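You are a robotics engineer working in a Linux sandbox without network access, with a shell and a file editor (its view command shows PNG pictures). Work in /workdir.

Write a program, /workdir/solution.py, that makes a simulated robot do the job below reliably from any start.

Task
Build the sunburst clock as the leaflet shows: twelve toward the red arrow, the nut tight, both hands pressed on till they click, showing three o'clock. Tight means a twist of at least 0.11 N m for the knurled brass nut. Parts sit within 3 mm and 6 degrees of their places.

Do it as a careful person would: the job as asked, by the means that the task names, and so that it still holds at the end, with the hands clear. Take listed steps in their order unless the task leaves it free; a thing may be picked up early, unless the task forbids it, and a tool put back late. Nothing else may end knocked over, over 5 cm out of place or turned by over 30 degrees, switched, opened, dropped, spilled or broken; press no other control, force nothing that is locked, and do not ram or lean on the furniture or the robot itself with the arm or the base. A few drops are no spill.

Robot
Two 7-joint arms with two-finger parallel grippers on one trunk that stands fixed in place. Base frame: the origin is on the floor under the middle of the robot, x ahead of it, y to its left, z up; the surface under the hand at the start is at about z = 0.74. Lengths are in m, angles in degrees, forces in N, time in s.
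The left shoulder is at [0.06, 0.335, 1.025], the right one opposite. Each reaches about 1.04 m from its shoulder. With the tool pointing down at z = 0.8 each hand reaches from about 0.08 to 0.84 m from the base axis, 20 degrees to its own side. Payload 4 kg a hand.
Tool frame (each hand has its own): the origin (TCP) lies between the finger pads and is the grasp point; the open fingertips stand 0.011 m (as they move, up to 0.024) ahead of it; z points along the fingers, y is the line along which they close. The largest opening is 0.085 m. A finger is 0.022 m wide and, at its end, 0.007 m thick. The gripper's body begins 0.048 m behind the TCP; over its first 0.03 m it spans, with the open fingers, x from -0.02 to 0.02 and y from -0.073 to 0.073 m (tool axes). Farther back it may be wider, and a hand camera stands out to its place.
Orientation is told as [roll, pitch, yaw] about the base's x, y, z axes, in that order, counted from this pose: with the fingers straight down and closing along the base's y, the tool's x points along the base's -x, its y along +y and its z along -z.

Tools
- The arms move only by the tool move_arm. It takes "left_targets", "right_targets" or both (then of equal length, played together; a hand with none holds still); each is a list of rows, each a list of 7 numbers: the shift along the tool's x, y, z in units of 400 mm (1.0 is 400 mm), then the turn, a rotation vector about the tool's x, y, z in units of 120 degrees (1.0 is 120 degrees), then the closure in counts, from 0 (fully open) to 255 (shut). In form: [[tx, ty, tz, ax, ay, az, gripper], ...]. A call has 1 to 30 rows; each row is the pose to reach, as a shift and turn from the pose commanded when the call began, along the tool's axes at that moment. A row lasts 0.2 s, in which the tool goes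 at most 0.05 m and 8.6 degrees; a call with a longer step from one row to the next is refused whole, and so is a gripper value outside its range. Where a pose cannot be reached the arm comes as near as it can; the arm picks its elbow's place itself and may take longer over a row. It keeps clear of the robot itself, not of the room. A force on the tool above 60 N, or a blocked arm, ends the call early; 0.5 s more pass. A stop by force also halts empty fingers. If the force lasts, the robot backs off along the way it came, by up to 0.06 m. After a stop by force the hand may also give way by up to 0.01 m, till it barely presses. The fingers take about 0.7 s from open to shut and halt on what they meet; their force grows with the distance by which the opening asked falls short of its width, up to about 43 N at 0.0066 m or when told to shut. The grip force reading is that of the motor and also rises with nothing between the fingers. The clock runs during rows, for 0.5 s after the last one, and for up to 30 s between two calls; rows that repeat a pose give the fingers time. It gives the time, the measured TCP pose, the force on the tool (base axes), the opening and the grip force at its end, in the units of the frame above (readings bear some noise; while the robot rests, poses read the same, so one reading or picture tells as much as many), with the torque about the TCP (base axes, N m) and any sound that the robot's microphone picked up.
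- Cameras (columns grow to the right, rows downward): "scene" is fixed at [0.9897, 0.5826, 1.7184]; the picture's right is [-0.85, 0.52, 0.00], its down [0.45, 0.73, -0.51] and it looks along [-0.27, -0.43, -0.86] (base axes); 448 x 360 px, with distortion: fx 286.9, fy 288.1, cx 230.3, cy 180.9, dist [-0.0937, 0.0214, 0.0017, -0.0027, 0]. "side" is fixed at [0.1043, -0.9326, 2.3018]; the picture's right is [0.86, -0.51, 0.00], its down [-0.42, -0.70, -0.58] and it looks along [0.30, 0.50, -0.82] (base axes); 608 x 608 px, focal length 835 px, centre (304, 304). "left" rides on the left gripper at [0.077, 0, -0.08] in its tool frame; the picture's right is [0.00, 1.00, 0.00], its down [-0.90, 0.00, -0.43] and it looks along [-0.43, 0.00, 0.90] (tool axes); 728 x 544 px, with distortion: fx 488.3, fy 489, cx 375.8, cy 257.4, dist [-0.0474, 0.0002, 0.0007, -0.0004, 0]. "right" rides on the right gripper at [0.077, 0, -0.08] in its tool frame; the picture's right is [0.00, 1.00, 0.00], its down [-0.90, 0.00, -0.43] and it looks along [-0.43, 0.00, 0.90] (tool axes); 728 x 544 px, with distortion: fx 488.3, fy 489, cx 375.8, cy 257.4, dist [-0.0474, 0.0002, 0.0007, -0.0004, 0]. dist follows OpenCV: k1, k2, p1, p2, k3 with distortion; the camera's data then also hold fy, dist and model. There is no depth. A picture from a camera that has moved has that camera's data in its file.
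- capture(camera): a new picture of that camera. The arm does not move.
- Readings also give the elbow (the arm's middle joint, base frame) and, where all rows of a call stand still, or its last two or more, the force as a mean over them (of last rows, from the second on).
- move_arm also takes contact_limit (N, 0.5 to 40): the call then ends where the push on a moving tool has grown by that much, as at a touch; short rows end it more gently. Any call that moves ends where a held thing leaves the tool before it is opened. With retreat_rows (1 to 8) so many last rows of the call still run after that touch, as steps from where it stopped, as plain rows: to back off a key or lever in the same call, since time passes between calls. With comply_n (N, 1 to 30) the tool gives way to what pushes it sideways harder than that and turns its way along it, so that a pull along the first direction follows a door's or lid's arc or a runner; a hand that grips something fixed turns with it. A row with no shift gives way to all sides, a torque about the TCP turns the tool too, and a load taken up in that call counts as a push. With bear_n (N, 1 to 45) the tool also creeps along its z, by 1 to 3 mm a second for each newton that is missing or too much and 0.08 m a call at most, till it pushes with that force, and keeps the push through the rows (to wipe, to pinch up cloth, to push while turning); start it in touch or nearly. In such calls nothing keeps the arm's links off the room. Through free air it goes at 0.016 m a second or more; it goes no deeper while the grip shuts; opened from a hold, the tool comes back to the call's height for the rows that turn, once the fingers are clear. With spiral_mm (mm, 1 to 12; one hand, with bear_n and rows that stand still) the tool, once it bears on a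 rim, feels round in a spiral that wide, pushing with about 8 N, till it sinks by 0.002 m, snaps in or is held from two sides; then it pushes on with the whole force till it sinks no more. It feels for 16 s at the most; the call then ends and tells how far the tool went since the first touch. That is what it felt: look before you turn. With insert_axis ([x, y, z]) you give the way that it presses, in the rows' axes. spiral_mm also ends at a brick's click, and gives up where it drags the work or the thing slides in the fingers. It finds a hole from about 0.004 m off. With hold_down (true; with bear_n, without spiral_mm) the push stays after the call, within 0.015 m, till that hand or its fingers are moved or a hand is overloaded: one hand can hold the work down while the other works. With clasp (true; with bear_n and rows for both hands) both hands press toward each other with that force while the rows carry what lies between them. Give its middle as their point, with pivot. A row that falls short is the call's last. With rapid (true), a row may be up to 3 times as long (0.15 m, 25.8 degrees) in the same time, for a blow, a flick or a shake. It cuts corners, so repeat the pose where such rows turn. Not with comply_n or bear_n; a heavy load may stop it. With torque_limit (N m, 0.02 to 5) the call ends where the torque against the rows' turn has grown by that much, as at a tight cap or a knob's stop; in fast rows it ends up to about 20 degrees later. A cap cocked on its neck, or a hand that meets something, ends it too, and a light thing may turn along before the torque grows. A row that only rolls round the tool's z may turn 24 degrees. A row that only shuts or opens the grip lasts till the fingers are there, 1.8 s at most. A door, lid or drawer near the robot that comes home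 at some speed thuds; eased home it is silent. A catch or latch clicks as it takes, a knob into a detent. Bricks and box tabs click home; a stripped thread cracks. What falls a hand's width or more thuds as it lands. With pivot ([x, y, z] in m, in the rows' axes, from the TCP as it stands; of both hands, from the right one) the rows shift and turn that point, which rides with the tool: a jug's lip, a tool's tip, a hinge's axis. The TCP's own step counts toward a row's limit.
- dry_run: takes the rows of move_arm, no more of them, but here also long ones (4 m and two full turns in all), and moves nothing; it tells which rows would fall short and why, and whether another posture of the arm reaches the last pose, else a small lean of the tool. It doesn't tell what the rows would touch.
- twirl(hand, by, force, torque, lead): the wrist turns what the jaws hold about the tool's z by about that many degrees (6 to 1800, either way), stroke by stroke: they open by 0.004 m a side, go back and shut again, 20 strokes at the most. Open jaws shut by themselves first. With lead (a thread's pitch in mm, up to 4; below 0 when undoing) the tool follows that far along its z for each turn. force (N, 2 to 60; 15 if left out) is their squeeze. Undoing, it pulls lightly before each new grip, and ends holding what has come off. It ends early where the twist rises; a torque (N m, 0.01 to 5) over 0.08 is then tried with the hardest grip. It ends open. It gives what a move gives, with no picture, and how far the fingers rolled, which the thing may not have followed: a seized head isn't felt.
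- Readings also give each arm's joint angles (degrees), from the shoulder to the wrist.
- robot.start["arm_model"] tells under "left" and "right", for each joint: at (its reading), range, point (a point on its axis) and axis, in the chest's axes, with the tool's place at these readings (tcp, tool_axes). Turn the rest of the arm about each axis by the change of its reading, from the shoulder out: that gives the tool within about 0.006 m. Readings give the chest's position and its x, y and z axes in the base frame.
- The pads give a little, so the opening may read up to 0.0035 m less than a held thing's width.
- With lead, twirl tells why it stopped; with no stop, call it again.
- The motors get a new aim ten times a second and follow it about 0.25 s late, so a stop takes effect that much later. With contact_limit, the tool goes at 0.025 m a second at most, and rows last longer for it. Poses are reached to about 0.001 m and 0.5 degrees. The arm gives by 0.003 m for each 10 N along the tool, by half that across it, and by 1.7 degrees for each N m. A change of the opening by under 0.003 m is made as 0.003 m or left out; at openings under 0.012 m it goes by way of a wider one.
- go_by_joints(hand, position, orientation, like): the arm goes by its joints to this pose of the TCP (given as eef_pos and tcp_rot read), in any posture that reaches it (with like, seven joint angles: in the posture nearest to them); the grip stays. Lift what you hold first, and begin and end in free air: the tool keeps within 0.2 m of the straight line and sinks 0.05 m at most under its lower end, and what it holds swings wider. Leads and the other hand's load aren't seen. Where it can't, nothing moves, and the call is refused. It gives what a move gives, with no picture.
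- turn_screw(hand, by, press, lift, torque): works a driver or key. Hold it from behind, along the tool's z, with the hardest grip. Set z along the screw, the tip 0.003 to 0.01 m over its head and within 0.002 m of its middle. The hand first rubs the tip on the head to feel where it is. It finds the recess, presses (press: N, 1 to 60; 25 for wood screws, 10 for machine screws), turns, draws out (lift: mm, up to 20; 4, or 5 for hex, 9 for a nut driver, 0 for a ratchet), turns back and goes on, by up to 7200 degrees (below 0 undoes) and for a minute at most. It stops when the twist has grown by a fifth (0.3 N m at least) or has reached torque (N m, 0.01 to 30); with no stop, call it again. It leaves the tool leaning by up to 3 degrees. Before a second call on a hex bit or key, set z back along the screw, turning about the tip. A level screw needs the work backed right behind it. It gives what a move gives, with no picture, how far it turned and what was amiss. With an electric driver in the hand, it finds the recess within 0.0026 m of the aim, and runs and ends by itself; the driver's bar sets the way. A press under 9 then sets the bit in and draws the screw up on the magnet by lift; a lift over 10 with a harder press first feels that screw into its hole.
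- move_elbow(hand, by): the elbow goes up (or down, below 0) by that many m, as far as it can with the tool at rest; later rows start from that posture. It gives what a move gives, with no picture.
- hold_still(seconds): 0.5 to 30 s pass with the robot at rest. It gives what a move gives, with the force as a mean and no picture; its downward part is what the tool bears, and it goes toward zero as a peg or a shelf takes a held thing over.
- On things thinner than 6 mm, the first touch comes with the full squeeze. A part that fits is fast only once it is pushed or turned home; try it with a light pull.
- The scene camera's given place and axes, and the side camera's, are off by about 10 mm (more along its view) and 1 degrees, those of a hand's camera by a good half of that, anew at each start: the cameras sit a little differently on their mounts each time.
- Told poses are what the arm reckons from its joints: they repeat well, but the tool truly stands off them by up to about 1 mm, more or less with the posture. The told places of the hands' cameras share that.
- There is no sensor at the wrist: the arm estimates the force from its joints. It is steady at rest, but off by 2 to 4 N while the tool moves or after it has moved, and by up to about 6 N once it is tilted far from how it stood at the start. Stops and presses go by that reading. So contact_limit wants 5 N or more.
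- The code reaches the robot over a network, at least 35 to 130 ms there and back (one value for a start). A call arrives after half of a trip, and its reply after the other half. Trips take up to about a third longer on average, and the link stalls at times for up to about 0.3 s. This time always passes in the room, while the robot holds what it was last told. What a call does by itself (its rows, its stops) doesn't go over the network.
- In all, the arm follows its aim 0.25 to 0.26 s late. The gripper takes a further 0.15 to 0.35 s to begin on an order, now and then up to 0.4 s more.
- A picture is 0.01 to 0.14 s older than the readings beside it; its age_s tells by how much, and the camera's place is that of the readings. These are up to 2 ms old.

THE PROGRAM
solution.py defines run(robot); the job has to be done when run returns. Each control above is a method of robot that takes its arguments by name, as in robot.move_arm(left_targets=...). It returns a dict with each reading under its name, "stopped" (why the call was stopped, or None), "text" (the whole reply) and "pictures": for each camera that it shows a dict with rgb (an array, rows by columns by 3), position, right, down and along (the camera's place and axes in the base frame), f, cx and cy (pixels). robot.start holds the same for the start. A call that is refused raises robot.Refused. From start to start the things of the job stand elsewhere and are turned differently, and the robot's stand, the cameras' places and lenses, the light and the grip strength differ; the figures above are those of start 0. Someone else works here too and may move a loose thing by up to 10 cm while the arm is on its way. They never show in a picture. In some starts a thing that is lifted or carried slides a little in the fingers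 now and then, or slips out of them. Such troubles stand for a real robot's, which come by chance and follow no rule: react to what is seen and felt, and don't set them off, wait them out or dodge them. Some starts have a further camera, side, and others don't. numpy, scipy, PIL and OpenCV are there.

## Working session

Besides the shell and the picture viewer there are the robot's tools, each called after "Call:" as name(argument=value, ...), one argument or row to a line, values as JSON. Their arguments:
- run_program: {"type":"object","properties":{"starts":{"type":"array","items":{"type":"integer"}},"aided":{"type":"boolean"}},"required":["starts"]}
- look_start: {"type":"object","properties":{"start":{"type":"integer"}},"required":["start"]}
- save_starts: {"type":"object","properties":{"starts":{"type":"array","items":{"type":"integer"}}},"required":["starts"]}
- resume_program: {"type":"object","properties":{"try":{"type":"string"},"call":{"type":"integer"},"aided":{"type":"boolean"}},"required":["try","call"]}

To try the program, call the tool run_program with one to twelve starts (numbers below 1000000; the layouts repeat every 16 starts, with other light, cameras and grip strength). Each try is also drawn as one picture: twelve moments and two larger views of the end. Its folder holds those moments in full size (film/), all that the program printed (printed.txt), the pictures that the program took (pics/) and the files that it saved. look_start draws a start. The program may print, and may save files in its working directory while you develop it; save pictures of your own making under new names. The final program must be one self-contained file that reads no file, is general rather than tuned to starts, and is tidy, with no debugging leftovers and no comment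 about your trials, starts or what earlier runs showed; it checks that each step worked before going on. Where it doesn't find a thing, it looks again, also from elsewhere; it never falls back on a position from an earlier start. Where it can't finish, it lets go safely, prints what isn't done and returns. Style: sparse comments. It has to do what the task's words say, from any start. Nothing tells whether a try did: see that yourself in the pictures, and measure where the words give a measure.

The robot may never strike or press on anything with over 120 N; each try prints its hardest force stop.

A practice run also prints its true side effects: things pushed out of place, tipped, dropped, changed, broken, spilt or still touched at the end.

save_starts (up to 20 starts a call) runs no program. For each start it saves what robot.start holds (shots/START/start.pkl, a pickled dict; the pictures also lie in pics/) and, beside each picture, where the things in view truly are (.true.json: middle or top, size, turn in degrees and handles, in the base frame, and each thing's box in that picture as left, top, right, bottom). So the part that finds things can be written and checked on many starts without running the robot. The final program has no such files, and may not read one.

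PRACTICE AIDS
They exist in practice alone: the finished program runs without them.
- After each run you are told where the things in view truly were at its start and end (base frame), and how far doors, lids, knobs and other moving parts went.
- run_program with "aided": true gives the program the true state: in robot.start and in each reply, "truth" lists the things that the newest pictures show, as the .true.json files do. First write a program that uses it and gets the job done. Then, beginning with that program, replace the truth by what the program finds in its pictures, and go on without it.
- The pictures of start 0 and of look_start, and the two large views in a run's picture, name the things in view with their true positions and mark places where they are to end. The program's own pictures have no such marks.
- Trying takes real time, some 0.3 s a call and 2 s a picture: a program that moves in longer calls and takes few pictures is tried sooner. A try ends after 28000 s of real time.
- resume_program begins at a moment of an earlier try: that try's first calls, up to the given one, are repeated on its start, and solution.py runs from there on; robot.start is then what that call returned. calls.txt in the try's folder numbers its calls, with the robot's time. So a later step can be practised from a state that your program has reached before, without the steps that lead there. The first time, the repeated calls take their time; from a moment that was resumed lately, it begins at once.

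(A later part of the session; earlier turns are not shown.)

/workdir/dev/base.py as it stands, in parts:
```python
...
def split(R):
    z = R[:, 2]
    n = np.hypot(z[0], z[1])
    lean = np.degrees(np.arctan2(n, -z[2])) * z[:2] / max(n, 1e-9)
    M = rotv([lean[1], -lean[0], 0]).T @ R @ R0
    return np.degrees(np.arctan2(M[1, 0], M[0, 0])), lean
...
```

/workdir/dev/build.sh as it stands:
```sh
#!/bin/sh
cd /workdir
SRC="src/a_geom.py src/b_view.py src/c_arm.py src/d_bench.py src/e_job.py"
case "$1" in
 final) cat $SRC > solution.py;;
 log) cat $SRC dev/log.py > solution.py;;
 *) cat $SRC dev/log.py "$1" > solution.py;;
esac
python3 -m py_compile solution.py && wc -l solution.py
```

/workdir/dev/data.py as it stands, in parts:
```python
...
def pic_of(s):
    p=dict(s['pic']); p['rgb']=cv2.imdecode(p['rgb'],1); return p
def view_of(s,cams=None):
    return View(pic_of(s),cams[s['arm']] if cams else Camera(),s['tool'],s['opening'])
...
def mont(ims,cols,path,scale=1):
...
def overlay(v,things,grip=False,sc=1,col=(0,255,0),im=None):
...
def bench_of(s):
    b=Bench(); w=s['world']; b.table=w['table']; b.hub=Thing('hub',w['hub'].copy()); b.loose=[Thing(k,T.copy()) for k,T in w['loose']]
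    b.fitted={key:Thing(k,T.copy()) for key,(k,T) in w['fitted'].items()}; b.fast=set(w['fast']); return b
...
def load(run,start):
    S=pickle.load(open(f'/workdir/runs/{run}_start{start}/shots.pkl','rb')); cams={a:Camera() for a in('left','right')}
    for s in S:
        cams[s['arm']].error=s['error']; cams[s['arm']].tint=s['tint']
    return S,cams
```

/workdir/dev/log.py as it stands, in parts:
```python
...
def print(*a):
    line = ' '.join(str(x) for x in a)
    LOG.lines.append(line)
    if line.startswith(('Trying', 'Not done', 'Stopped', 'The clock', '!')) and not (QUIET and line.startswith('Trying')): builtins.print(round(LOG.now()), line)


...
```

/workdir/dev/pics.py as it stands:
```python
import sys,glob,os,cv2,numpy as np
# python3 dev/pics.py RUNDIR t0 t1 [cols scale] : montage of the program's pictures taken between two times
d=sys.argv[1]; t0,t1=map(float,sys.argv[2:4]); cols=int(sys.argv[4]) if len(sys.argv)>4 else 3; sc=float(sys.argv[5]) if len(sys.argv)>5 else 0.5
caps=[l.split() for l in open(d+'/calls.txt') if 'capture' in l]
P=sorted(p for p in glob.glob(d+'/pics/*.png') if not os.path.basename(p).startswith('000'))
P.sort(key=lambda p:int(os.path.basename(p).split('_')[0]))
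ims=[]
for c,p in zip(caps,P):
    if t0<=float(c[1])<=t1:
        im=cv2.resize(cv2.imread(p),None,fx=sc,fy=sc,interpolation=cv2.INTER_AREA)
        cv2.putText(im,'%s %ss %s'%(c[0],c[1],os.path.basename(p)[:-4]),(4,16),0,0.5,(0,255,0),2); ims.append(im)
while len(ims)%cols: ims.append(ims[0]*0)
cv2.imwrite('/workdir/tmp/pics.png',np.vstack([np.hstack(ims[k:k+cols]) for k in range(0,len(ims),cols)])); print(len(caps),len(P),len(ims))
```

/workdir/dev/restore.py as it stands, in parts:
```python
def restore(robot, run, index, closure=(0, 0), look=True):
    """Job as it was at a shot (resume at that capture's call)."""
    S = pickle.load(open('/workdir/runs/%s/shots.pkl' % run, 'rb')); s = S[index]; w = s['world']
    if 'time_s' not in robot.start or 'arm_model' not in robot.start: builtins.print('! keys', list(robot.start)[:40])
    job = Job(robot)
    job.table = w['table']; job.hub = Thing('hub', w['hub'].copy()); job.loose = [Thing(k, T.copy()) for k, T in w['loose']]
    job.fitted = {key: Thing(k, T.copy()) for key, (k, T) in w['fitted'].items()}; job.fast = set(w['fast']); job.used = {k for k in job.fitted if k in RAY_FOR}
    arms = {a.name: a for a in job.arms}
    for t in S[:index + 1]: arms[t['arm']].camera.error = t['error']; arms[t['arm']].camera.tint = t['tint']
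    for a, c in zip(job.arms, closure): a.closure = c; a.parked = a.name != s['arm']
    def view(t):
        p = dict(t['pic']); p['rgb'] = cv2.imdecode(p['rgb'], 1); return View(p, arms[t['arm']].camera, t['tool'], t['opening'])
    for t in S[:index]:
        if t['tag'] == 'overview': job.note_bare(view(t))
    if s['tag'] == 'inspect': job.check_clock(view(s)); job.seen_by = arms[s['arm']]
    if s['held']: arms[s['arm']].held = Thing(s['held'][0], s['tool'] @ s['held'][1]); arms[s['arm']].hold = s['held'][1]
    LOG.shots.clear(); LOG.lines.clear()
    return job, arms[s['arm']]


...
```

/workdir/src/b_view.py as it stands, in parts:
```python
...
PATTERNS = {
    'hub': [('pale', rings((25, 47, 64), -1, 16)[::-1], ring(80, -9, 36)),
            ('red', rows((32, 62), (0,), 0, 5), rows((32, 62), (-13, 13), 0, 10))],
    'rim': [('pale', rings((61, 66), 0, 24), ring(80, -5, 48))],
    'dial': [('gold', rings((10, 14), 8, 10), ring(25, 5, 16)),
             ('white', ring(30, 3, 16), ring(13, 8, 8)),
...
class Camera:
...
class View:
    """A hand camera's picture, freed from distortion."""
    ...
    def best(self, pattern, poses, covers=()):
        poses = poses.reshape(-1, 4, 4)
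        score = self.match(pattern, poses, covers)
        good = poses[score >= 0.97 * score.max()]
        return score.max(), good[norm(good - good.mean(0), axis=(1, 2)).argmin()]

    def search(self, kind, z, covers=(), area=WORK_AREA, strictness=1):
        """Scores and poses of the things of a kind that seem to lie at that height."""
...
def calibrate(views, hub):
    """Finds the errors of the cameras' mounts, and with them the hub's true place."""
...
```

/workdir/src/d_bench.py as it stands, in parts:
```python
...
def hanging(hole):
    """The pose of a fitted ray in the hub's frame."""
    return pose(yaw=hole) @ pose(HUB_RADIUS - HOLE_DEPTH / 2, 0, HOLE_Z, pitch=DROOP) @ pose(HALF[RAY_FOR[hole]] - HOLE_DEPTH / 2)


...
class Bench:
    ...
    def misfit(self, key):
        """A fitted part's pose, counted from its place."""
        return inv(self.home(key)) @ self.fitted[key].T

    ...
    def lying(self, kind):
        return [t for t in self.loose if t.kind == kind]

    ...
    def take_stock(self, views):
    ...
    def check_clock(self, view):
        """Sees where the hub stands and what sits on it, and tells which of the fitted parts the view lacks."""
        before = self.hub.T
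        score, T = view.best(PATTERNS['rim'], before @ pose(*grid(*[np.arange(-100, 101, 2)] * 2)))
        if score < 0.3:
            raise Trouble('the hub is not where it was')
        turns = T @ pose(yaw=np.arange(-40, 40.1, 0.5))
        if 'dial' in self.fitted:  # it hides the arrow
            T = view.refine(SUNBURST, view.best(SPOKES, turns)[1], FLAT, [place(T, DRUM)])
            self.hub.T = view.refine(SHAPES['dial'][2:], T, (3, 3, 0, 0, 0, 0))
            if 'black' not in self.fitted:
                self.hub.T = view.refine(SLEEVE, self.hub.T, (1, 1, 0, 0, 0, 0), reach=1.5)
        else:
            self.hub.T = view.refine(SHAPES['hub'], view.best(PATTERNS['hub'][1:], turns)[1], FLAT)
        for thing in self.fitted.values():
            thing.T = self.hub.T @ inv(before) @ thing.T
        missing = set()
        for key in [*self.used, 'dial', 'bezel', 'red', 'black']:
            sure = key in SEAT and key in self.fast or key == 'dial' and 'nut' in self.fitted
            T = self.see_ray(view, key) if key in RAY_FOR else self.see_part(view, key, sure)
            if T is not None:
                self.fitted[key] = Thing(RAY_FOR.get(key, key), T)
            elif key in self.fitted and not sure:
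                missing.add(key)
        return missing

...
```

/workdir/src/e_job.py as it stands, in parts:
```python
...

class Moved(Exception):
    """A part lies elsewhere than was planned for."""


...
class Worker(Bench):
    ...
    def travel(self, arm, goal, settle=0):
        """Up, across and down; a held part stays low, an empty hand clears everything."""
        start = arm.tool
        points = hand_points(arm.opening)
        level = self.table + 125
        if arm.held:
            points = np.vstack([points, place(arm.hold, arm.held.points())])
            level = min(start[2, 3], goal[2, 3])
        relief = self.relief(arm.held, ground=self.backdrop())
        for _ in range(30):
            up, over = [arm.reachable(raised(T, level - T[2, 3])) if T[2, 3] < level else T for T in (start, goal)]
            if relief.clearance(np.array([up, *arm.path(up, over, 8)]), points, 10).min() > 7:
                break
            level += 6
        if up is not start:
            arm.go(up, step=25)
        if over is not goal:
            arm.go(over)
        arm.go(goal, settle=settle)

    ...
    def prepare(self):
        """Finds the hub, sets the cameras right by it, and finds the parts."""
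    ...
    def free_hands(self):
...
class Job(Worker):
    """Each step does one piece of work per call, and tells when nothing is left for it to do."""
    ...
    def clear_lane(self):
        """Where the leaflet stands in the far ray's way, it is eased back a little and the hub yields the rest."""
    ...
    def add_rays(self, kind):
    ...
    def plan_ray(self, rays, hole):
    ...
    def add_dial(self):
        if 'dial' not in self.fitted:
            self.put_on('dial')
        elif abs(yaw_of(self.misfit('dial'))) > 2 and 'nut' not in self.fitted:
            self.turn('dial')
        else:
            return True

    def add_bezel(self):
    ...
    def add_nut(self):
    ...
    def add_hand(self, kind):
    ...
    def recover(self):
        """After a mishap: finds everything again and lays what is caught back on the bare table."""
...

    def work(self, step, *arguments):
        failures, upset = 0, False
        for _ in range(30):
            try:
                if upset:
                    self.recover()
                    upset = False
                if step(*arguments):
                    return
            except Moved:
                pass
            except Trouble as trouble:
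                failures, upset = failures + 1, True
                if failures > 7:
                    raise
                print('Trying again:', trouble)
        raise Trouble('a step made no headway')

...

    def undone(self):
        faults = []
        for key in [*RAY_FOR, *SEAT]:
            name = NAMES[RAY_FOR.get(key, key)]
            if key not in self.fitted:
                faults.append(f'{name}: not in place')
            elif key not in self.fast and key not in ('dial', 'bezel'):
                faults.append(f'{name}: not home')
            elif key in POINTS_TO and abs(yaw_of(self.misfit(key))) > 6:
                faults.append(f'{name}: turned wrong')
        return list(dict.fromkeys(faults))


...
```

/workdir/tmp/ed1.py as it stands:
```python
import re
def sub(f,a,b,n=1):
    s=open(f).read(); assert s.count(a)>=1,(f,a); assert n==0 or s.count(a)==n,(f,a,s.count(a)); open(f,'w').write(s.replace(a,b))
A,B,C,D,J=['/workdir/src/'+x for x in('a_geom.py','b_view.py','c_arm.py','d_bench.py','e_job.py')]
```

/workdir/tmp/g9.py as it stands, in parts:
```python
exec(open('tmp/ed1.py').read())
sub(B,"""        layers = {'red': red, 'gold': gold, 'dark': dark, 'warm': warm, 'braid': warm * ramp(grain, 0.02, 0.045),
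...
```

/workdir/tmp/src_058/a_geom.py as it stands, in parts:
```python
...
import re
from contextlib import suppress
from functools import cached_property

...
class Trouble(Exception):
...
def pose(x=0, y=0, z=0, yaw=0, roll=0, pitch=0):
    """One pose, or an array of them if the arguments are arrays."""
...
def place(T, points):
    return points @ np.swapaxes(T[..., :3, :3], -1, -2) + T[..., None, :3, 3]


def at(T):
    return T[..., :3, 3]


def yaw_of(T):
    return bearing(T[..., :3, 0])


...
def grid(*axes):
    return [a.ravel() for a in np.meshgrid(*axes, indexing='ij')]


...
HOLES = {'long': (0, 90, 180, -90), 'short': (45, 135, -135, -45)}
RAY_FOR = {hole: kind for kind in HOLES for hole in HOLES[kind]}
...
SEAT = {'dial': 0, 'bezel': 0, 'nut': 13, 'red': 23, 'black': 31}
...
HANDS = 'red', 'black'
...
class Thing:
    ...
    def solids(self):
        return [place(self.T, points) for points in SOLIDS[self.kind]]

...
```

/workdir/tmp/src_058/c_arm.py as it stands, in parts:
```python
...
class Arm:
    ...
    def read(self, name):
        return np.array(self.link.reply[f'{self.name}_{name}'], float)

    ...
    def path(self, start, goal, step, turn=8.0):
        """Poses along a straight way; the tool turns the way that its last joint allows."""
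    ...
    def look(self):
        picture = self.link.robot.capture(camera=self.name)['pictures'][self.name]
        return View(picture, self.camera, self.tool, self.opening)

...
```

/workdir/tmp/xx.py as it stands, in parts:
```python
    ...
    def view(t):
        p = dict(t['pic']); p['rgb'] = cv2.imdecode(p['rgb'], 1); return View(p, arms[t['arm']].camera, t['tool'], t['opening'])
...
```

```bash
cd /workdir
cat > tmp/h2.py <<'EOF'
exec(open('tmp/ed1.py').read())
sub(J,"""            points = np.vstack([points, place(arm.hold, arm.held.points())])
""","""            part = place(arm.hold, arm.held.points())
            part[:, 2] += SAG * norm(part[:, :2], axis=1)
            points = np.vstack([points, part])
""")
sub(J,"""

class Moved(Exception):""","""SAG = 0.3  # how far a part may droop in the fingers, for each millimetre that it juts out


class Moved(Exception):""")
s=open(J).read()
a,b=s.index("    def work(self, step"),s.index("    def undone(")
s=s[:a]+'''    def assemble(self):
        return (self.add_rays('long') and self.add_rays('short') and self.add_dial() and self.add_bezel()
                and self.add_nut() and self.add_hand('red') and self.add_hand('black'))

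    def work(self, step):
        """Repeats a step till nothing is left for it to do, for as long as there is headway."""
        effort, upset = Counter(), False
        while effort[stage := len(self.fitted) + len(self.fast)] < 24:
            effort[stage] += 1 + upset
            try:
                if upset:
                    self.recover()
                    upset = False
                if step():
                    return
            except Moved:
                pass
            except Trouble as trouble:
                upset = True
                print('Trying again:', trouble)
        raise Trouble('there is no headway')

    def build(self):
        self.prepare()
        self.work(self.make_room)
        with suppress(Trouble):
            self.clear_lane()
        self.free_hands()
        self.work(self.assemble)

'''+s[b:]
open(J,'w').write(s)
sub(A,"from contextlib import suppress\n","from collections import Counter\nfrom contextlib import suppress\n")
EOF
python3 tmp/h2.py; sed -n 1,14p src/e_job.py
python3 - <<'EOF'
import re,glob,numpy as np,collections
D=collections.defaultdict(list)
for f in glob.glob('/workdir/runs/04[0-8]_*/log.txt')+glob.glob('/workdir/runs/050_*/log.txt')+glob.glob('/workdir/runs/03[1-9]_*/log.txt'):
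    for l in open(f):
        if l.startswith('     hub') and 'nut:' in l:
            for k,v in re.findall(r'(\S+):(-?[\d.]+)',l):
                D['ray' if k.lstrip('-').isdigit() else k].append(float(v))
            D['n'].append(len(re.findall(r' -?\d+:',l)))
for k,v in D.items(): print(k,len(v),np.percentile(v,(0,1,50,90,99,100)).round(1))
EOF
ls runs/*/shots.pkl | cut -d/ -f2 | cut -d_ -f1 | uniq -c | tr '\n' ' '; cat dev/t_glare.py | head -30
```

```text
# ---------------------------------------------------------------- handling

# x, ys, distance, yaw
OVERVIEWS = (728, (420, 130), 480, 0), (610, (470, 260, 50), 380, -25), (830, (470, 260, 50), 400, 25)
# distance, turn, pitch
CLOSE_VIEWS = (260, -100, 0), (260, 0, 25), (260, 100, 0)
HUB_VIEWS = (300, 0, 25), (185, -140, 0), (260, -70, 10), (185, 0, 25), (260, 70, 10), (185, 140, 0)
SAG = 0.3  # how far a part may droop in the fingers, for each millimetre that it juts out


class Moved(Exception):
    """A part lies elsewhere than was planned for."""
ray 2344 [-4.9 -4.2 -1.7 -0.5  4.3  5.2]
dial 302 [ -4.   -2.    0.4   3.8 133.1 139.6]
bezel 302 [0.  0.1 0.9 1.6 5.6 8. ]
nut 302 [0.  0.  0.  0.2 0.8 1.9]
n 302 [0. 1. 8. 8. 8. 8.]
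red 208 [-3.6 -1.6  0.2  1.7  7.7  7.7]
black 86 [-7.9 -6.1 -0.2  2.8  7.4  7.4]
      1 003       1 004       2 005       1 006       1 007       1 008       1 009       1 011       1 014       1 015       2 020      12 022       9 025       1 029       3 030       6 031       1 032       1 033       6 034       1 035       1 036       1 037       1 039       1 040       7 041       1 042       1 043       7 044       5 048       6 049       7 050       4 051       1 052       1 053       1 054       1 055       1 056       6 057       1 059       1 060       1 061 exec(open('/workdir/dev/data.py').read())
level=float(sys.argv[1]); what=sys.argv[2]; runs=[a.split(':') for a in sys.argv[3:]]
def views(S,errs,bad):
    cams={a:Camera() for a in('left','right')}; gain={}
    for a,i in(('left',0),('right',2)):
        gain[a]=max(level/np.median(pic_of(S[i])['rgb'][100:380,...,1]),1) if a in bad else 1
        if np.median(pic_of(S[i])['rgb'][100:380,...,1])>235: gain[a]=1
        cams[a].error=errs[a].error
    def get(s):
        p=pic_of(s); p['rgb']=np.uint8(np.clip(p['rgb']*gain[s['arm']],0,255)); return View(p,cams[s['arm']],s['tool'],s['opening'])
    get(S[0]); get(S[2]); return get,cams
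R=collections.defaultdict(list)
for run,start in runs:
    S,errs=load(run,start); good,_=views(S,errs,()); bad,bc=views(S,errs,('left','right'))
    if 's' in what:
        first=[s for s in S if s['tag']=='reach_for'][0]; ref=bench_of(first).loose
        for side in((),('left',),('right',)):
            get,cams=views(S,errs,side); V=[get(s) for s in S[:4]]
            hubs=[f for v in V for f in v.search('hub',778)]
            b=bench_of(first); b.fitted={}
            if not hubs or norm(at(max(hubs,key=lambda f:f[0])[1])-at(b.hub.T))>12: print(start,side,'HUB',[(round(float(s),2),at(T).round()) for s,T in hubs])
            b.take_stock(V)
            out=[(t.kind,at(t.T).round()) for t in b.loose if min([norm(at(t.T)-at(r.T)) for r in ref if r.kind==t.kind]+[99])>5]
            e0={a:c.error.copy() for a,c in cams.items()}
            for c in cams.values(): c.error=np.zeros(6)
            H=calibrate([get(s) for s in S if s['tag']=='prepare'],moved(b.hub.T,(2,2,0)))
            print(start,side,'lack',[k for k in KIT if b.lacking(k)],'off',out,'bare',b.bare.sum()//1000,'cal',*[(cams[a].error-e0[a])[:3].round(1) for a in side])
    for i,s in enumerate(S):
        if s['tag']=='inspect' and 'i' in what:
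            res=[]
```

```bash
cd /workdir; cat > tmp/h3.py <<'EOF'
exec(open('/workdir/dev/data.py').read())
RIM=PATTERNS['rim']; BOSS=RIM+PATTERNS['dial'][:1]; DISC=PATTERNS['hub'][:1]
R=collections.defaultdict(list)
for a in sys.argv[1:]:
    run,start=a.split(':'); S,cams=load(run,start)
    for a_,i in (('left',0),('right',2)):
        c=Camera(); View(pic_of(S[i]),c,S[i]['tool'],S[i]['opening']); cams[a_].dazzled=c.dazzled
    for i,s in enumerate(S):
        if s['tag']=='inspect' and (i%2 or run=='059'):
            v=view_of(s,cams); spots=s['world']['hub']@pose(*grid(*[np.arange(-100,101,2)]*2))
            (s0,T0),(s1,T1),(s2,T2)=[v.best(p,spots) for p in (RIM,DISC,BOSS)]
            T=T1 if s1>s2 else T2; d=norm(at(T)-at(T0))
            R[len([k for k in s['world']['fitted'] if k in SEAT])].append((s0,s1,s2,max(s1,s2),d))
            if d>3 or max(s1,s2)<0.45: print(a,i,list(s['world']['fitted'])[8:],np.round((s0,s1,s2),2),at(T0)[:2].round(),at(T)[:2].round())
for k in sorted(R): print(k,len(R[k]),'min',np.min(R[k],0),'max',np.max(R[k],0))
EOF
ls -d runs/044_* runs/048_* runs/041_* | sed 's/runs.//' | tr '\n' ' '
python3 tmp/h3.py 059:322 $(ls -d runs/050_* runs/048_* | sed 's/runs.//; s/_start/:/') > tmp/o1.txt 2>&1 & python3 tmp/h3.py $(ls -d runs/044_* runs/057_* | sed 's/runs.//; s/_start/:/') > tmp/o2.txt 2>&1; wait; cat tmp/o1.txt tmp/o2.txt
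```

```text
041_start149 041_start151 041_start152 041_start153 041_start154 041_start156 041_start157 044_start160 044_start161 044_start165 044_start167 044_start171 044_start174 044_start175 048_start1048 048_start165 048_start173 048_start176 048_start187 059:322 28 [] [0.96 0.98 0.  ] [695.  50.] [695.  46.]
059:322 31 [] [0.94 0.96 0.  ] [696.  50.] [696.  46.]
059:322 34 [] [0.93 0.93 0.  ] [698.  50.] [698.  54.]
059:322 37 [] [0.9  0.92 0.  ] [696.  49.] [696.  43.]
059:322 57 ['dial', 'bezel'] [0.83 0.57 0.67] [678.  54.] [690. 136.]
059:322 58 ['dial', 'bezel', 'black'] [0.83 0.58 0.68] [682.  55.] [687. 135.]
059:322 371 [0, 45] [0.79 0.83 0.  ] [703. 169.] [706. 165.]
048:1048 27 [] [0.92 0.94 0.  ] [698.  50.] [696.  46.]
048:165 31 [] [0.92 0.95 0.  ] [747.  51.] [747.  57.]
048:165 35 [] [0.9  0.94 0.  ] [746.  49.] [744.  55.]
048:165 39 [] [0.88 0.89 0.  ] [746.  52.] [748.  48.]
048:165 63 [] [0.83 0.87 0.  ] [745.  50.] [747.  54.]
048:173 19 [] [0.8  0.85 0.  ] [695.  50.] [695.  54.]
048:173 25 [] [0.87 0.9  0.  ] [698.  49.] [698.  53.]
048:173 31 [] [0.89 0.9  0.  ] [696.  49.] [696.  53.]
048:173 35 [] [0.85 0.89 0.  ] [695.  50.] [693.  56.]
048:187 19 [] [0.74 0.78 0.  ] [744. 151.] [746. 147.]
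048:187 25 [] [0.88 0.92 0.  ] [746. 151.] [744. 145.]
048:187 31 [] [0.76 0.82 0.  ] [744. 152.] [750. 148.]
050:202 27 [] [0.93 0.95 0.  ] [696. -49.] [696. -55.]
050:202 33 [] [0.88 0.92 0.  ] [696. -51.] [696. -57.]
050:202 37 [] [0.86 0.88 0.  ] [695. -50.] [697. -54.]
050:202 51 ['dial', 'bezel'] [0.83 0.86 0.83] [695. -49.] [701. -53.]
050:206 23 [] [0.94 0.97 0.  ] [696. -50.] [696. -44.]
050:206 35 [] [0.88 0.91 0.  ] [695. -51.] [697. -47.]
050:208 27 [] [0.92 0.92 0.  ] [696.   2.] [696.  -2.]
050:208 33 [] [0.86 0.89 0.  ] [698.  -1.] [700.   3.]
050:209 47 [] [0.73 0.76 0.  ] [696.  52.] [696.  44.]
050:213 35 [] [0.92 0.93 0.  ] [748.  50.] [746.  54.]
050:213 39 [] [0.9  0.92 0.  ] [748.  50.] [748.  54.]
050:213 43 [] [0.89 0.91 0.  ] [747.  50.] [743.  54.]
050:213 47 [] [0.87 0.88 0.  ] [746.  49.] [748.  53.]
050:213 53 [] [0.83 0.86 0.  ] [748.  49.] [748.  53.]
050:220 29 [] [0.95 0.96 0.  ] [697.  50.] [697.  54.]
050:220 35 [] [0.91 0.91 0.  ] [696.  51.] [696.  55.]
0 85 min [0.73 0.76 0.   0.76 0.  ] max [1. 1. 0. 1. 8.]
1 13 min [0.81 0.33 0.   0.81 0.  ] max [0.83 0.87 0.83 0.87 2.83]
2 14 min [0.79 0.3  0.   0.67 0.  ] max [ 0.85  0.87  0.84  0.87 82.87]
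3 12 min [0.83 0.29 0.68 0.68 0.  ] max [ 0.85  0.86  0.85  0.86 80.22]
4 12 min [0.83 0.29 0.67 0.67 0.  ] max [0.85 0.85 0.73 0.85 2.83]
5 11 min [0.83 0.28 0.61 0.61 0.  ] max [0.85 0.79 0.66 0.79 2.83]
044:160 21 [] [0.97 0.97 0.  ] [697.  -2.] [697.   2.]
044:160 25 [] [0.97 0.97 0.  ] [695.   2.] [699.   2.]
044:160 53 [] [0.84 0.85 0.  ] [699.   3.] [697.  -1.]
044:161 25 [] [0.93 0.95 0.  ] [698.  50.] [696.  44.]
044:161 29 [] [0.9  0.92 0.  ] [696.  49.] [696.  43.]
044:161 33 [] [0.87 0.91 0.  ] [696.  51.] [698.  47.]
044:161 37 [] [0.86 0.88 0.  ] [695.  48.] [699.  46.]
044:161 75 ['dial', 'bezel', 'nut', 'red', 'black'] [0.84 0.83 0.63] [695.  50.] [701.  46.]
044:165 25 [] [0.96 0.98 0.  ] [747.  50.] [747.  54.]
044:165 31 [] [0.92 0.95 0.  ] [748.  51.] [748.  57.]
044:165 41 [] [0.9  0.94 0.  ] [747.  49.] [745.  55.]
044:165 49 [] [0.9  0.94 0.  ] [747.  49.] [747.  55.]
044:165 55 [] [0.9  0.94 0.  ] [747.  49.] [747.  55.]
044:167 31 [] [0.91 0.92 0.  ] [696.  49.] [694.  55.]
044:167 35 [] [0.87 0.9  0.  ] [694.  48.] [698.  48.]
044:171 25 [] [0.91 0.95 0.  ] [746. 151.] [746. 157.]
044:171 29 [] [0.9  0.94 0.  ] [746. 149.] [746. 155.]
044:171 33 [] [0.87 0.91 0.  ] [746. 150.] [744. 154.]
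044:171 67 ['dial', 'bezel', 'nut', 'red', 'black'] [0.83 0.65 0.68] [745. 149.] [745. 153.]
044:174 23 [] [0.94 0.96 0.  ] [696. -49.] [696. -53.]
044:174 27 [] [0.91 0.94 0.  ] [698. -50.] [696. -54.]
044:174 31 [] [0.9  0.91 0.  ] [695. -51.] [695. -55.]
044:174 35 [] [0.88 0.91 0.  ] [695. -50.] [695. -44.]
044:175 25 [] [0.94 0.96 0.  ] [696.  -0.] [696.   4.]
044:175 35 [] [0.88 0.91 0.  ] [696.   2.] [700.  -0.]
057:1000 73 [] [0.9  0.92 0.  ] [696.  51.] [694.  55.]
057:1000 87 [] [0.88 0.89 0.  ] [695.  49.] [696.  53.]
057:1003 47 [] [0.94 0.95 0.  ] [748. 149.] [746. 153.]
057:1003 161 [] [0.9 0.9 0. ] [747. 150.] [749. 154.]
057:1006 37 [] [0.95 0.94 0.  ] [696. -49.] [696. -53.]
057:1006 41 [] [0.92 0.94 0.  ] [696. -50.] [696. -46.]
057:1006 45 [] [0.9  0.92 0.  ] [695. -52.] [695. -46.]
057:1006 49 [] [0.87 0.92 0.  ] [695. -51.] [695. -45.]
057:1009 43 [] [0.92 0.94 0.  ] [695.  50.] [695.  46.]
057:1009 47 [] [0.89 0.91 0.  ] [697.  51.] [697.  45.]
057:1009 51 [] [0.88 0.92 0.  ] [697.  49.] [695.  55.]
057:1009 69 [] [0.87 0.92 0.  ] [695.  49.] [695.  55.]
057:1009 75 [] [0.83 0.88 0.  ] [695.  50.] [697.  54.]
057:1010 37 [] [0.91 0.9  0.  ] [695.  48.] [697.  52.]
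057:1010 51 [] [0.85 0.88 0.  ] [694.  49.] [696.  53.]
057:1013 45 [] [0.92 0.94 0.  ] [747.  49.] [747.  45.]
057:1013 51 [] [0.88 0.9  0.  ] [748.  48.] [748.  52.]
057:1013 65 [] [0.88 0.9  0.  ] [745.  48.] [747.  52.]
0 83 min [0.81 0.84 0.   0.84 0.  ] max [1.   1.   0.   1.   6.32]
1 16 min [0.79 0.27 0.79 0.79 0.  ] max [0.83 0.85 0.83 0.85 2.  ]
2 21 min [0.81 0.28 0.81 0.83 0.  ] max [0.85 0.87 0.84 0.87 2.  ]
3 16 min [0.83 0.27 0.83 0.83 0.  ] max [0.85 0.85 0.85 0.85 2.  ]
4 18 min [0.83 0.26 0.68 0.68 0.  ] max [0.85 0.82 0.74 0.82 2.  ]
5 12 min [0.83 0.28 0.62 0.62 0.  ] max [0.85 0.83 0.68 0.83 7.21]
```

```bash
cd /workdir; cat > tmp/h4.py <<'EOF'
exec(open('tmp/ed1.py').read())
sub(D,"""        score, T = view.best(PATTERNS['rim'], before @ pose(*grid(*[np.arange(-100, 101, 2)] * 2)))
        if score < 0.3:
            raise Trouble('the hub is not where it was')
""","""        spots = before @ pose(*grid(*[np.arange(-100, 101, 2)] * 2))
        for boss in (PATTERNS['dial'][:1], []):  # a stray bezel looks like the rim alone
            score, T = view.best(PATTERNS['rim'] + boss, spots)
            if score > (0.45 if boss else 0.3):
                break
        else:
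            raise Trouble('the hub is not where it was')
""")
EOF
python3 tmp/h4.py
cat > tmp/h5.py <<'EOF'
exec(open('/workdir/dev/data.py').read())
new=Bench.check_clock
src=open('/workdir/tmp/src_058/d_bench.py').read(); ns=dict(globals()); exec(src,ns); old=ns['Bench'].check_clock
n=0
for a in sys.argv[1:]:
    run,start=a.split(':'); S,cams=load(run,start)
    for a_,i in (('left',0),('right',2)):
        c=Camera(); View(pic_of(S[i]),c,S[i]['tool'],S[i]['opening']); cams[a_].dazzled=c.dazzled
    for i,s in enumerate(S):
        if s['tag']=='inspect' and 'dial' in s['world']['fitted'] and (i%2 or run=='059'):
            v=view_of(s,cams); res=[]
            for f in (old,new):
                b=bench_of(s); b.used={k for k in b.fitted if k in RAY_FOR}; m=f(b,v); res.append((b.hub.T,m,set(b.fitted)))
            n+=1; d=norm(at(res[0][0])-at(res[1][0]))
            if d>0.25 or res[0][1:]!=res[1][1:] or res[1][1]: print(a,i,round(d,2),at(res[1][0]).round(1),res[0][1],res[1][1],res[1][2]-set(s['world']['fitted']))
print(n)
EOF
python3 tmp/h5.py 059:322 $(ls -d runs/050_* runs/048_* | sed 's/runs.//; s/_start/:/') > tmp/o1.txt 2>&1 & python3 tmp/h5.py $(ls -d runs/044_* runs/057_* | sed 's/runs.//; s/_start/:/') > tmp/o2.txt 2>&1; wait; cat tmp/o1.txt tmp/o2.txt; awk '$2>330 && $2<620' runs/058_start323/calls.txt | grep capture | awk '{printf "%s ", $2}'
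```

```text
059:322 57 75.17 [687.7 133.6 778. ] {0, 'dial', -90, 135, 45, -45, 180, -135, 90} {'bezel'} set()
059:322 58 73.76 [687.8 133.1 778. ] {0, 'dial', -90, 135, 45, -45, 180, 'black', -135, 90} {'black', 'bezel', 135} set()
59
83
338.9 341.2 343.5 349.7 352.0 354.3 370.7 374.6 378.4 388.1 390.3 392.6 399.6 401.9 404.1 422.4 426.2 430.1 440.3 448.5 461.6 476.7 485.6 491.7 504.2 521.2 526.7 538.2 552.7 554.4 560.8 563.4 569.4 572.1 581.0 584.9 588.8 593.9 599.2 611.9 
```

```bash
cd /workdir; cat > tmp/h6.py <<'EOF'
exec(open('tmp/ed1.py').read())
sub(D,"""        for key in [*self.used, 'dial', 'bezel', 'red', 'black']:""","""        for key in [*self.used, *[kind for kind in ('dial', 'bezel', *HANDS) if kind in self.taken]]:""")
EOF
python3 tmp/h6.py; sed -i "s/job.used = {k for k in job.fitted if k in RAY_FOR}/job.used = {k for k in job.fitted if k in RAY_FOR}; job.taken = {t.kind for t in job.fitted.values()}/" dev/restore.py; python3 dev/pics.py runs/058_start323 205 345 4 0.4
```

```text
103 103 20
```

View /workdir/tmp/pics.png

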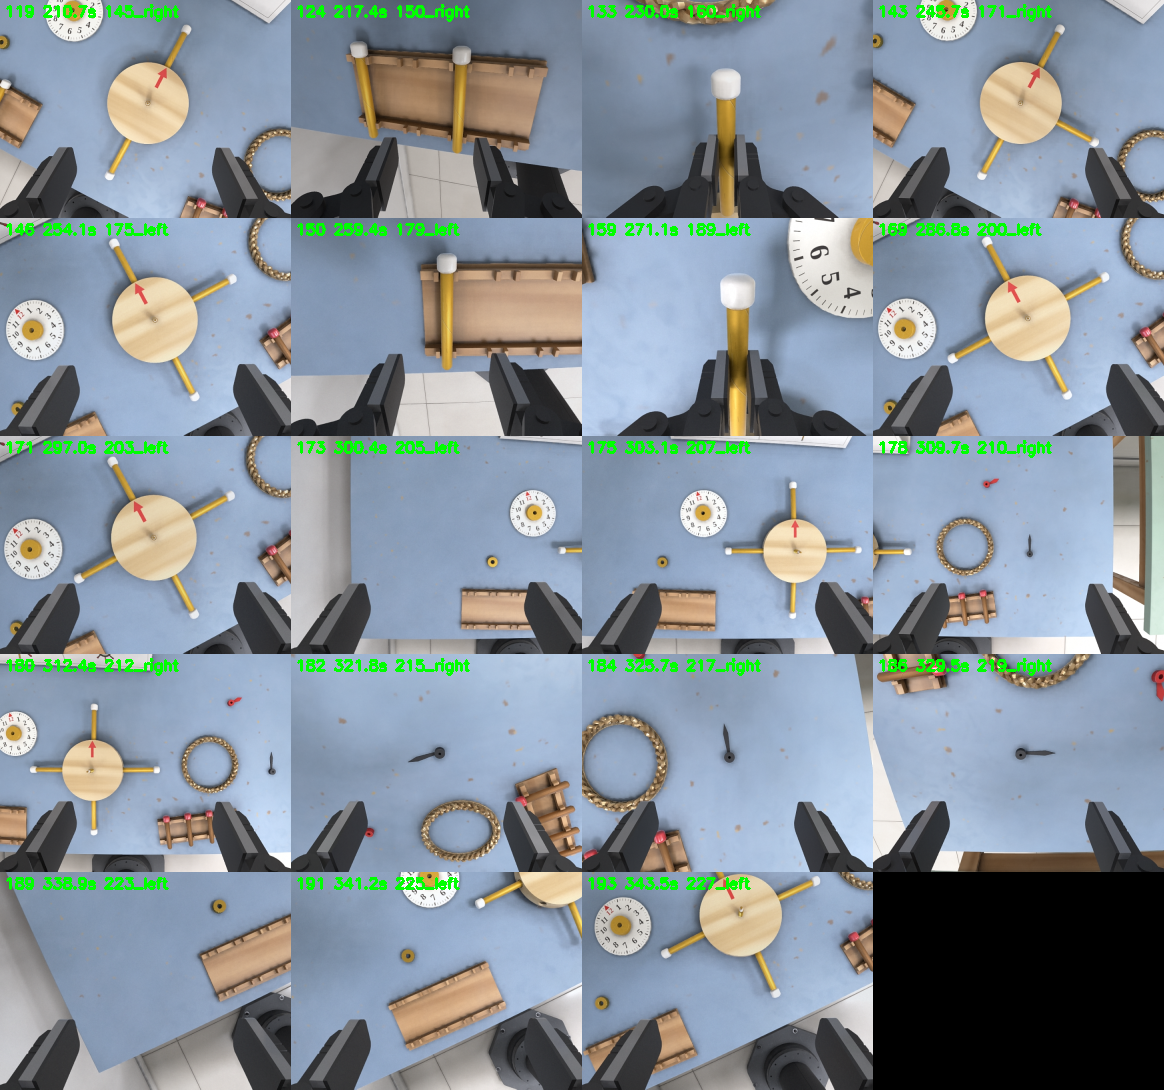

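```bash
cd /workdir; cat > tmp/x.py <<'EOF'

def experiment(robot):
    job = Job(robot); job.prepare()
    builtins.print('!', *['%s%s%.0f' % (t.kind, at(t.T).round().astype(int), yaw_of(t.T)) for t in job.loose if 'short' in t.kind])
    job.arms[1].look()
EOF
dev/build.sh tmp/x.py
```

```text
1858 solution.py
```

Call:
run_program(
  starts=[323],
  aided=true,
)

```text
start 323: the program ran to its end; ended at 86 s after 45 calls; force stops 0; side effects: none; picture: runs/062_start323/film.png
truly, at the start (base frame, m): long gold ray middle [0.559, 0.358, 0.758], turned -92.0 degrees; long gold ray middle [0.557, 0.306, 0.758], turned -92.0 degrees; long gold ray middle [0.555, 0.254, 0.758], turned -92.0 degrees; long gold ray middle [0.554, 0.202, 0.758], turned -92.0 degrees; short brown ray middle [0.545, -0.177, 0.758], turned -83.0 degrees; short brown ray middle [0.551, -0.229, 0.758], turned -83.0 degrees; short brown ray middle [0.558, -0.28, 0.758], turned -83.0 degrees; short brown ray middle [0.565, -0.332, 0.758], turned -83.0 degrees; clock dial middle [0.785, 0.206, 0.747], turned -74.0 degrees; plaited bezel middle [0.707, -0.281, 0.746], turned -178.0 degrees; knurled brass nut middle [0.669, 0.306, 0.744], turned -82.0 degrees; short red hand middle [0.867, -0.346, 0.744], turned -64.0 degrees; long black hand middle [0.719, -0.155, 0.744], turned -36.0 degrees; ray rest middle [0.554, 0.28, 0.749], turned -92.0 degrees; ray rest middle [0.552, -0.255, 0.749], turned -83.0 degrees; clock hub middle [0.695, 0.0, 0.778], turned -90.0 degrees
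truly, at the end (base frame, m): long gold ray middle [0.559, 0.358, 0.758], turned -92.0 degrees; long gold ray middle [0.557, 0.306, 0.758], turned -92.0 degrees; long gold ray middle [0.555, 0.254, 0.758], turned -92.0 degrees; long gold ray middle [0.554, 0.202, 0.758], turned -92.0 degrees; short brown ray middle [0.545, -0.177, 0.758], turned -83.0 degrees; short brown ray middle [0.551, -0.229, 0.758], turned -83.0 degrees; short brown ray middle [0.558, -0.28, 0.758], turned -83.0 degrees; short brown ray middle [0.565, -0.332, 0.758], turned -83.0 degrees; clock dial middle [0.785, 0.206, 0.747], turned -74.0 degrees; plaited bezel middle [0.707, -0.281, 0.746], turned -178.0 degrees; knurled brass nut middle [0.669, 0.306, 0.744], turned -82.0 degrees; short red hand middle [0.867, -0.346, 0.744], turned -64.0 degrees; long black hand middle [0.719, -0.155, 0.744], turned -36.0 degrees; clock hub middle [0.695, 0.0, 0.778], turned -90.0 degrees; ray rest middle [0.552, -0.255, 0.749], turned -83.0 degrees; ray rest middle [0.554, 0.28, 0.749], turned -92.0 degrees
! short rest[ 553 -254  740]7 short[ 564 -331  757]7 short[ 550 -228  757]7 short[ 544 -176  757]7 short[ 558 -280  757]7
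```

```bash
cd /workdir; cat > tmp/h7.py <<'EOF'
exec(open('/workdir/dev/data.py').read())
S,cams=load('062',323)
P=sorted([p for p in glob.glob('runs/058_start323/pics/*.png') if not os.path.basename(p).startswith('000')],key=lambda p:int(os.path.basename(p).split('_')[0]))
for name,swap in (('062',0),('058',1)):
    V=[]
    for s,p in zip(S[:4],P):
        pic=pic_of(s)
        if swap: new=cv2.imread(p)[:,:,::-1]; print('diff',np.abs(new.astype(int)-pic['rgb']).mean().round(2),end=' '); pic['rgb']=new
        V.append(View(pic,cams[s['arm']],s['tool'],s['opening']))
    b=bench_of(S[-1]); b.take_stock(V)
    print(name,*['%s%s%.0f' % (t.kind, at(t.T).round().astype(int), yaw_of(t.T)) for t in b.loose if 'short' in t.kind])
    for v in V[2:]: print([(round(float(s),2),at(T).round()) for s,T in v.search('short rest',b.table,[b.hub.solids()[0]])])
mont([overlay(v,b.loose)[250:] for v in V[2:]],1,'tmp/pics.png')
EOF
python3 tmp/h7.py
```

```text
062 short rest[ 553 -254  740]7 short[ 564 -331  757]7 short[ 550 -228  757]7 short[ 544 -176  757]7 short[ 558 -280  757]7
[(0.49, array([ 553., -254.,  740.])), (0.41, array([ 558., -294.,  740.]))]
[(0.52, array([ 553., -254.,  740.])), (0.42, array([ 546., -204.,  740.]))]
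diff 2.53 diff 6.03 diff 2.7 diff 4.81 058 short rest[ 555 -252  740]8 short[ 564 -333  757]7 short[ 552 -226  757]7 short[ 558 -282  757]7 short[ 545 -174  757]7
[(0.5, array([ 554., -256.,  740.])), (0.45, array([ 562., -305.,  740.]))]
[(0.56, array([ 555., -252.,  740.])), (0.45, array([ 548., -204.,  740.]))]
```

View /workdir/tmp/pics.png

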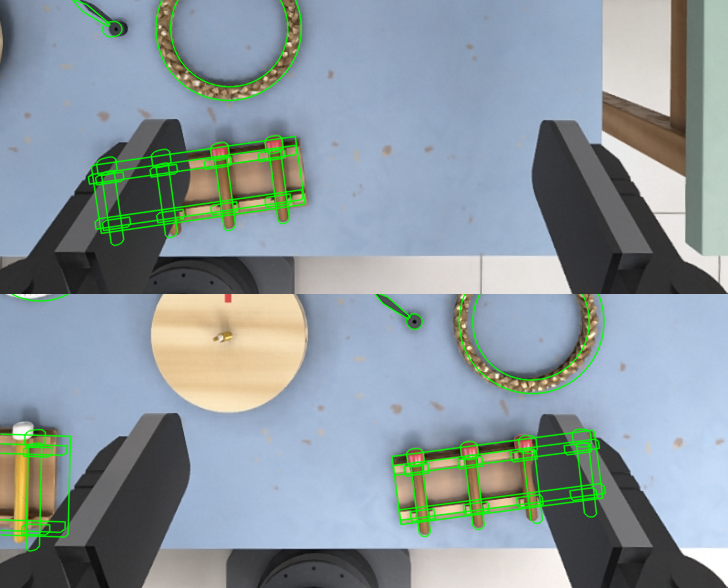

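```bash
cd /workdir; sed -n 1,25p dev/plantest.py; cat > tmp/h8.py <<'EOF'
exec(open('/workdir/dev/data.py').read())
for f in ('src/c_arm.py','src/e_job.py'): exec(open('/workdir/'+f).read())
class R: start=pickle.load(open('/workdir/shots/3/start.pkl','rb'))
S,cams=load('062',323); w=S[-1]['world']
def job(d):
    j=Job(R); j.table=w['table']; j.hub=Thing('hub',w['hub']); j.loose=[Thing(k,T@pose(*d) if k=='short rest' else T) for k,T in w['loose'] if k not in('long','black')]
    j.fitted={h:Thing('long',j.hub.T@hanging(h)) for h in HOLES['long']}
    return j
for d in ((0,0),(2,0),(-2,0),(4,0),(-4,0),(0,4),(0,12),(0,26)):
    j=job(d); print(d,[round(float(j.plan_ray(j.lying('short'),h).cost)) if j.plan_ray(j.lying('short'),h).arm else None for h in HOLES['short'][:2]])
EOF
python3 tmp/h8.py
```

```text
import sys,pickle,json,glob,time
exec(open('/workdir/dev/data.py').read())
for f in ('src/c_arm.py','src/e_job.py'): exec(open('/workdir/'+f).read())
class Fake:
    def __init__(s,i): s.start=pickle.load(open(f'/workdir/shots/{i}/start.pkl','rb'))
def layout(i):
    things=[]
    for f in glob.glob(f'/workdir/shots/{i}/pics/*.true.json'):
        t=json.load(open(f)); t=t if isinstance(t,list) else t['things']
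        for x in map(from_truth,t):
            if x and not any(o.kind==x.kind and norm(at(o.T)-at(x.T))<5 for o in things): things.append(x)
    return things
def desc(p): return '%s%.0f(%.0f/%.0f)'%(p.arm.name[0],p.cost,tilt(p.thing.T@p.grasp),tilt(p.goal@p.grasp)) if p.arm else 'NONE'
class Dry(Job):
    def put_aside(job,t,*a):
        try: Job.put_aside(job,t,*a)
        except StopIteration: pass
        p=job.p; job.out.append('aside %s %.0f/%.0f '%(t.kind,norm(at(p.goal)-at(t.T)),wrap(yaw_of(p.goal)-yaw_of(t.T)))+desc(p)); t.T=p.goal; job.loose.append(t)
    def carry(job,*a): raise StopIteration
    def clear_lane(job): pass
    def free_hands(job): pass
    def insert(job,p,h):
        job.out.append('%d:'%h+desc(p)+('s' if (inv(job.home(h))@p.goal)[0,3]>1 else '')+('b' if (p.grasp[0,0]<0) else '')+('n' if p.opening<22 else ''))
        job.loose.remove(p.thing); job.fitted[h]=Thing(p.thing.kind,job.hub.T@hanging(h)); job.fast.add(h)
    def inspect(job,arm=None): pass
(0, 0) [22, 23]
(2, 0) [20, 21]
(-2, 0) [28, 27]
(4, 0) [20, 21]
(-4, 0) [30, 29]
(0, 4) [22, 23]
(0, 12) [22, 23]
(0, 26) [22, 23]
```

```bash
cd /workdir; cat > dev/rebuild.py <<'EOF'
exec(open('/workdir/dev/data.py').read())
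import json
def cam_pose(p):
    T=np.eye(4); T[:3,:3]=Rotation.from_matrix(np.array([p[k] for k in('right','down','along')]).T).as_matrix(); T[:3,3]=1000*np.array(p['position']); return T
def views_from(d,n,ref=('062',323)):
    """Views of a run of the final build, from its pics; the mounts as told are taken from a logged run."""
    S,_=load(*ref); M={s['arm']:inv(s['tool'])@cam_pose(s['pic']) for s in S[:4]}; cams={a:Camera() for a in M}
    P=sorted([p for p in glob.glob(d+'/pics/*.png') if not os.path.basename(p).startswith('000')],key=lambda p:int(os.path.basename(p).split('_')[0]))
    V=[]
    for p in P[:n]:
        pic=json.load(open(p[:-4]+'.json')); pic['rgb']=cv2.imread(p)[:,:,::-1]; a=p[:-4].split('_')[-1]
        V.append(View(pic,cams[a],cam_pose(pic)@inv(M[a]),85.2))
    return V
EOF
cat > tmp/h9.py <<'EOF'
exec(open('/workdir/dev/rebuild.py').read())
V=views_from('runs/058_start323',16)
b=Bench(); b.hub=Thing('hub',max([f for v in V[:4] for f in v.search('hub',778)],key=lambda f:f[0])[1])
b.hub.T=calibrate(V[4:16],b.hub.T); b.table=b.hub.T[2,3]-38; b.take_stock(V[:4])
print(*['%s%s%.0f' % (t.kind, at(t.T).round().astype(int), yaw_of(t.T)) for t in b.loose])
for v in V[2:4]: print([(round(float(s),2),at(T).round()) for s,T in v.search('short rest',b.table,[b.hub.solids()[0]])])
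EOF
python3 tmp/h9.py
```

```text
long rest[553 281 740]178 short rest[ 552 -255  740]7 dial[784 206 740]16 bezel[ 707 -282  740]2 long[552 203 758]-2 long[554 255 758]-2 long[557 359 758]-2 long[555 307 758]-2 short[ 563 -332  758]7 short[ 543 -178  758]7 short[ 556 -280  758]7 short[ 549 -229  758]7 nut[668 306 740]5 red[ 861 -335  740]-65 black[ 705 -174  740]54
[(0.5, array([ 552., -255.,  740.])), (0.44, array([ 558., -302.,  740.]))]
[(0.5, array([ 551., -255.,  740.])), (0.37, array([ 546., -210.,  740.]))]
```

```bash
cd /workdir; cat >> tmp/h9.py <<'EOF'
for f in ('src/c_arm.py','src/e_job.py'): exec(open('/workdir/'+f).read())
class R: start=pickle.load(open('/workdir/shots/3/start.pkl','rb'))
j=Job(R); j.table=b.table; j.hub=b.hub; j.loose=[t for t in b.loose if t.kind not in('long','black')]; j.bare=b.bare
j.fitted={h:Thing('long',j.hub.T@hanging(h)) for h in HOLES['long']}
print(j.table,[(t.kind,at(t.T).round(1)) for t in j.loose if 'short' in t.kind])
for r in j.lying('short'): print([round(float(min(j.plan_ray([r],h).cost,999))) for h in HOLES['short']], at(inv(j.lying('short rest')[0].T)@r.T).round(1))
EOF
python3 tmp/h9.py | tail -5
```

```text
740.1961105189997 [('short rest', array([ 552.2, -254.6,  740.2])), ('short', array([ 562.8, -332. ,  757.7])), ('short', array([ 542.5, -177.6,  757.7])), ('short', array([ 556.3, -280.3,  757.7])), ('short', array([ 549.1, -229.2,  757.7]))]
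[36, 25, 26, 26] [  1.2 -78.2  17.5]
[22, 21, 21, 22] [-0.2 77.6 17.5]
[28, 25, 26, 26] [  1.  -26.1  17.5]
[25, 25, 24, 26] [ 0.  25.5 17.5]
```

```bash
cd /workdir; cat > tmp/h10.py <<'EOF'
exec(open('/workdir/dev/rebuild.py').read())
for f in ('src/c_arm.py','src/e_job.py'): exec(open('/workdir/'+f).read())
caps=[l.split() for l in open('runs/058_start323/calls.txt') if 'capture' in l]
n=[c[0] for c in caps].index('169')+1
V=views_from('runs/058_start323',n)
class R: start=pickle.load(open('/workdir/shots/3/start.pkl','rb'))
j=Job(R); j.hub=Thing('hub',max([f for v in V[:4] for f in v.search('hub',778)],key=lambda f:f[0])[1])
j.hub.T=calibrate(V[4:16],j.hub.T); j.table=j.hub.T[2,3]-38; j.take_stock(V[:4])
j.loose=[t for t in j.loose if t.kind not in('long','black')]; j.used=set(HOLES['long']); j.taken={'black','long'}
print(j.check_clock(V[-1]),at(j.hub.T),yaw_of(j.hub.T),{k:(at(j.misfit(k)).round(1),round(yaw_of(j.misfit(k)))) for k in j.fitted})
for r in j.lying('short'): print([round(float(min(j.plan_ray([r],h).cost,999))) for h in HOLES['short']])
print([(c[0],c[1]) for c in caps[14:n]])
mont([bgr(v.rgb) for v in V[16:24]],4,'tmp/pics.png',0.4)
EOF
python3 tmp/h10.py
```

```text
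set() [694.66  -0.94 778.2 ] -0.2814564699652334 {0: (array([-2.1, -0.1, -2.3]), 0), 90: (array([-3.5, -0. , -2.3]), 0), 180: (array([-2.8, -0.7, -2.3]), -1), -90: (array([-2. ,  0.7, -2.3]), 0)}
[37, 23, 28, 26]
[23, 19, 23, 22]
[29, 23, 28, 26]
[26, 23, 26, 26]
[('42', '74.8'), ('44', '77.8'), ('50', '104.5'), ('59', '115.5'), ('68', '133.1'), ('72', '137.9'), ('81', '149.4'), ('91', '162.9'), ('95', '169.4'), ('105', '183.6'), ('115', '199.9'), ('119', '210.7'), ('124', '217.4'), ('133', '230.0'), ('143', '245.7'), ('146', '254.1'), ('150', '259.4'), ('159', '271.1'), ('169', '286.8')]
```

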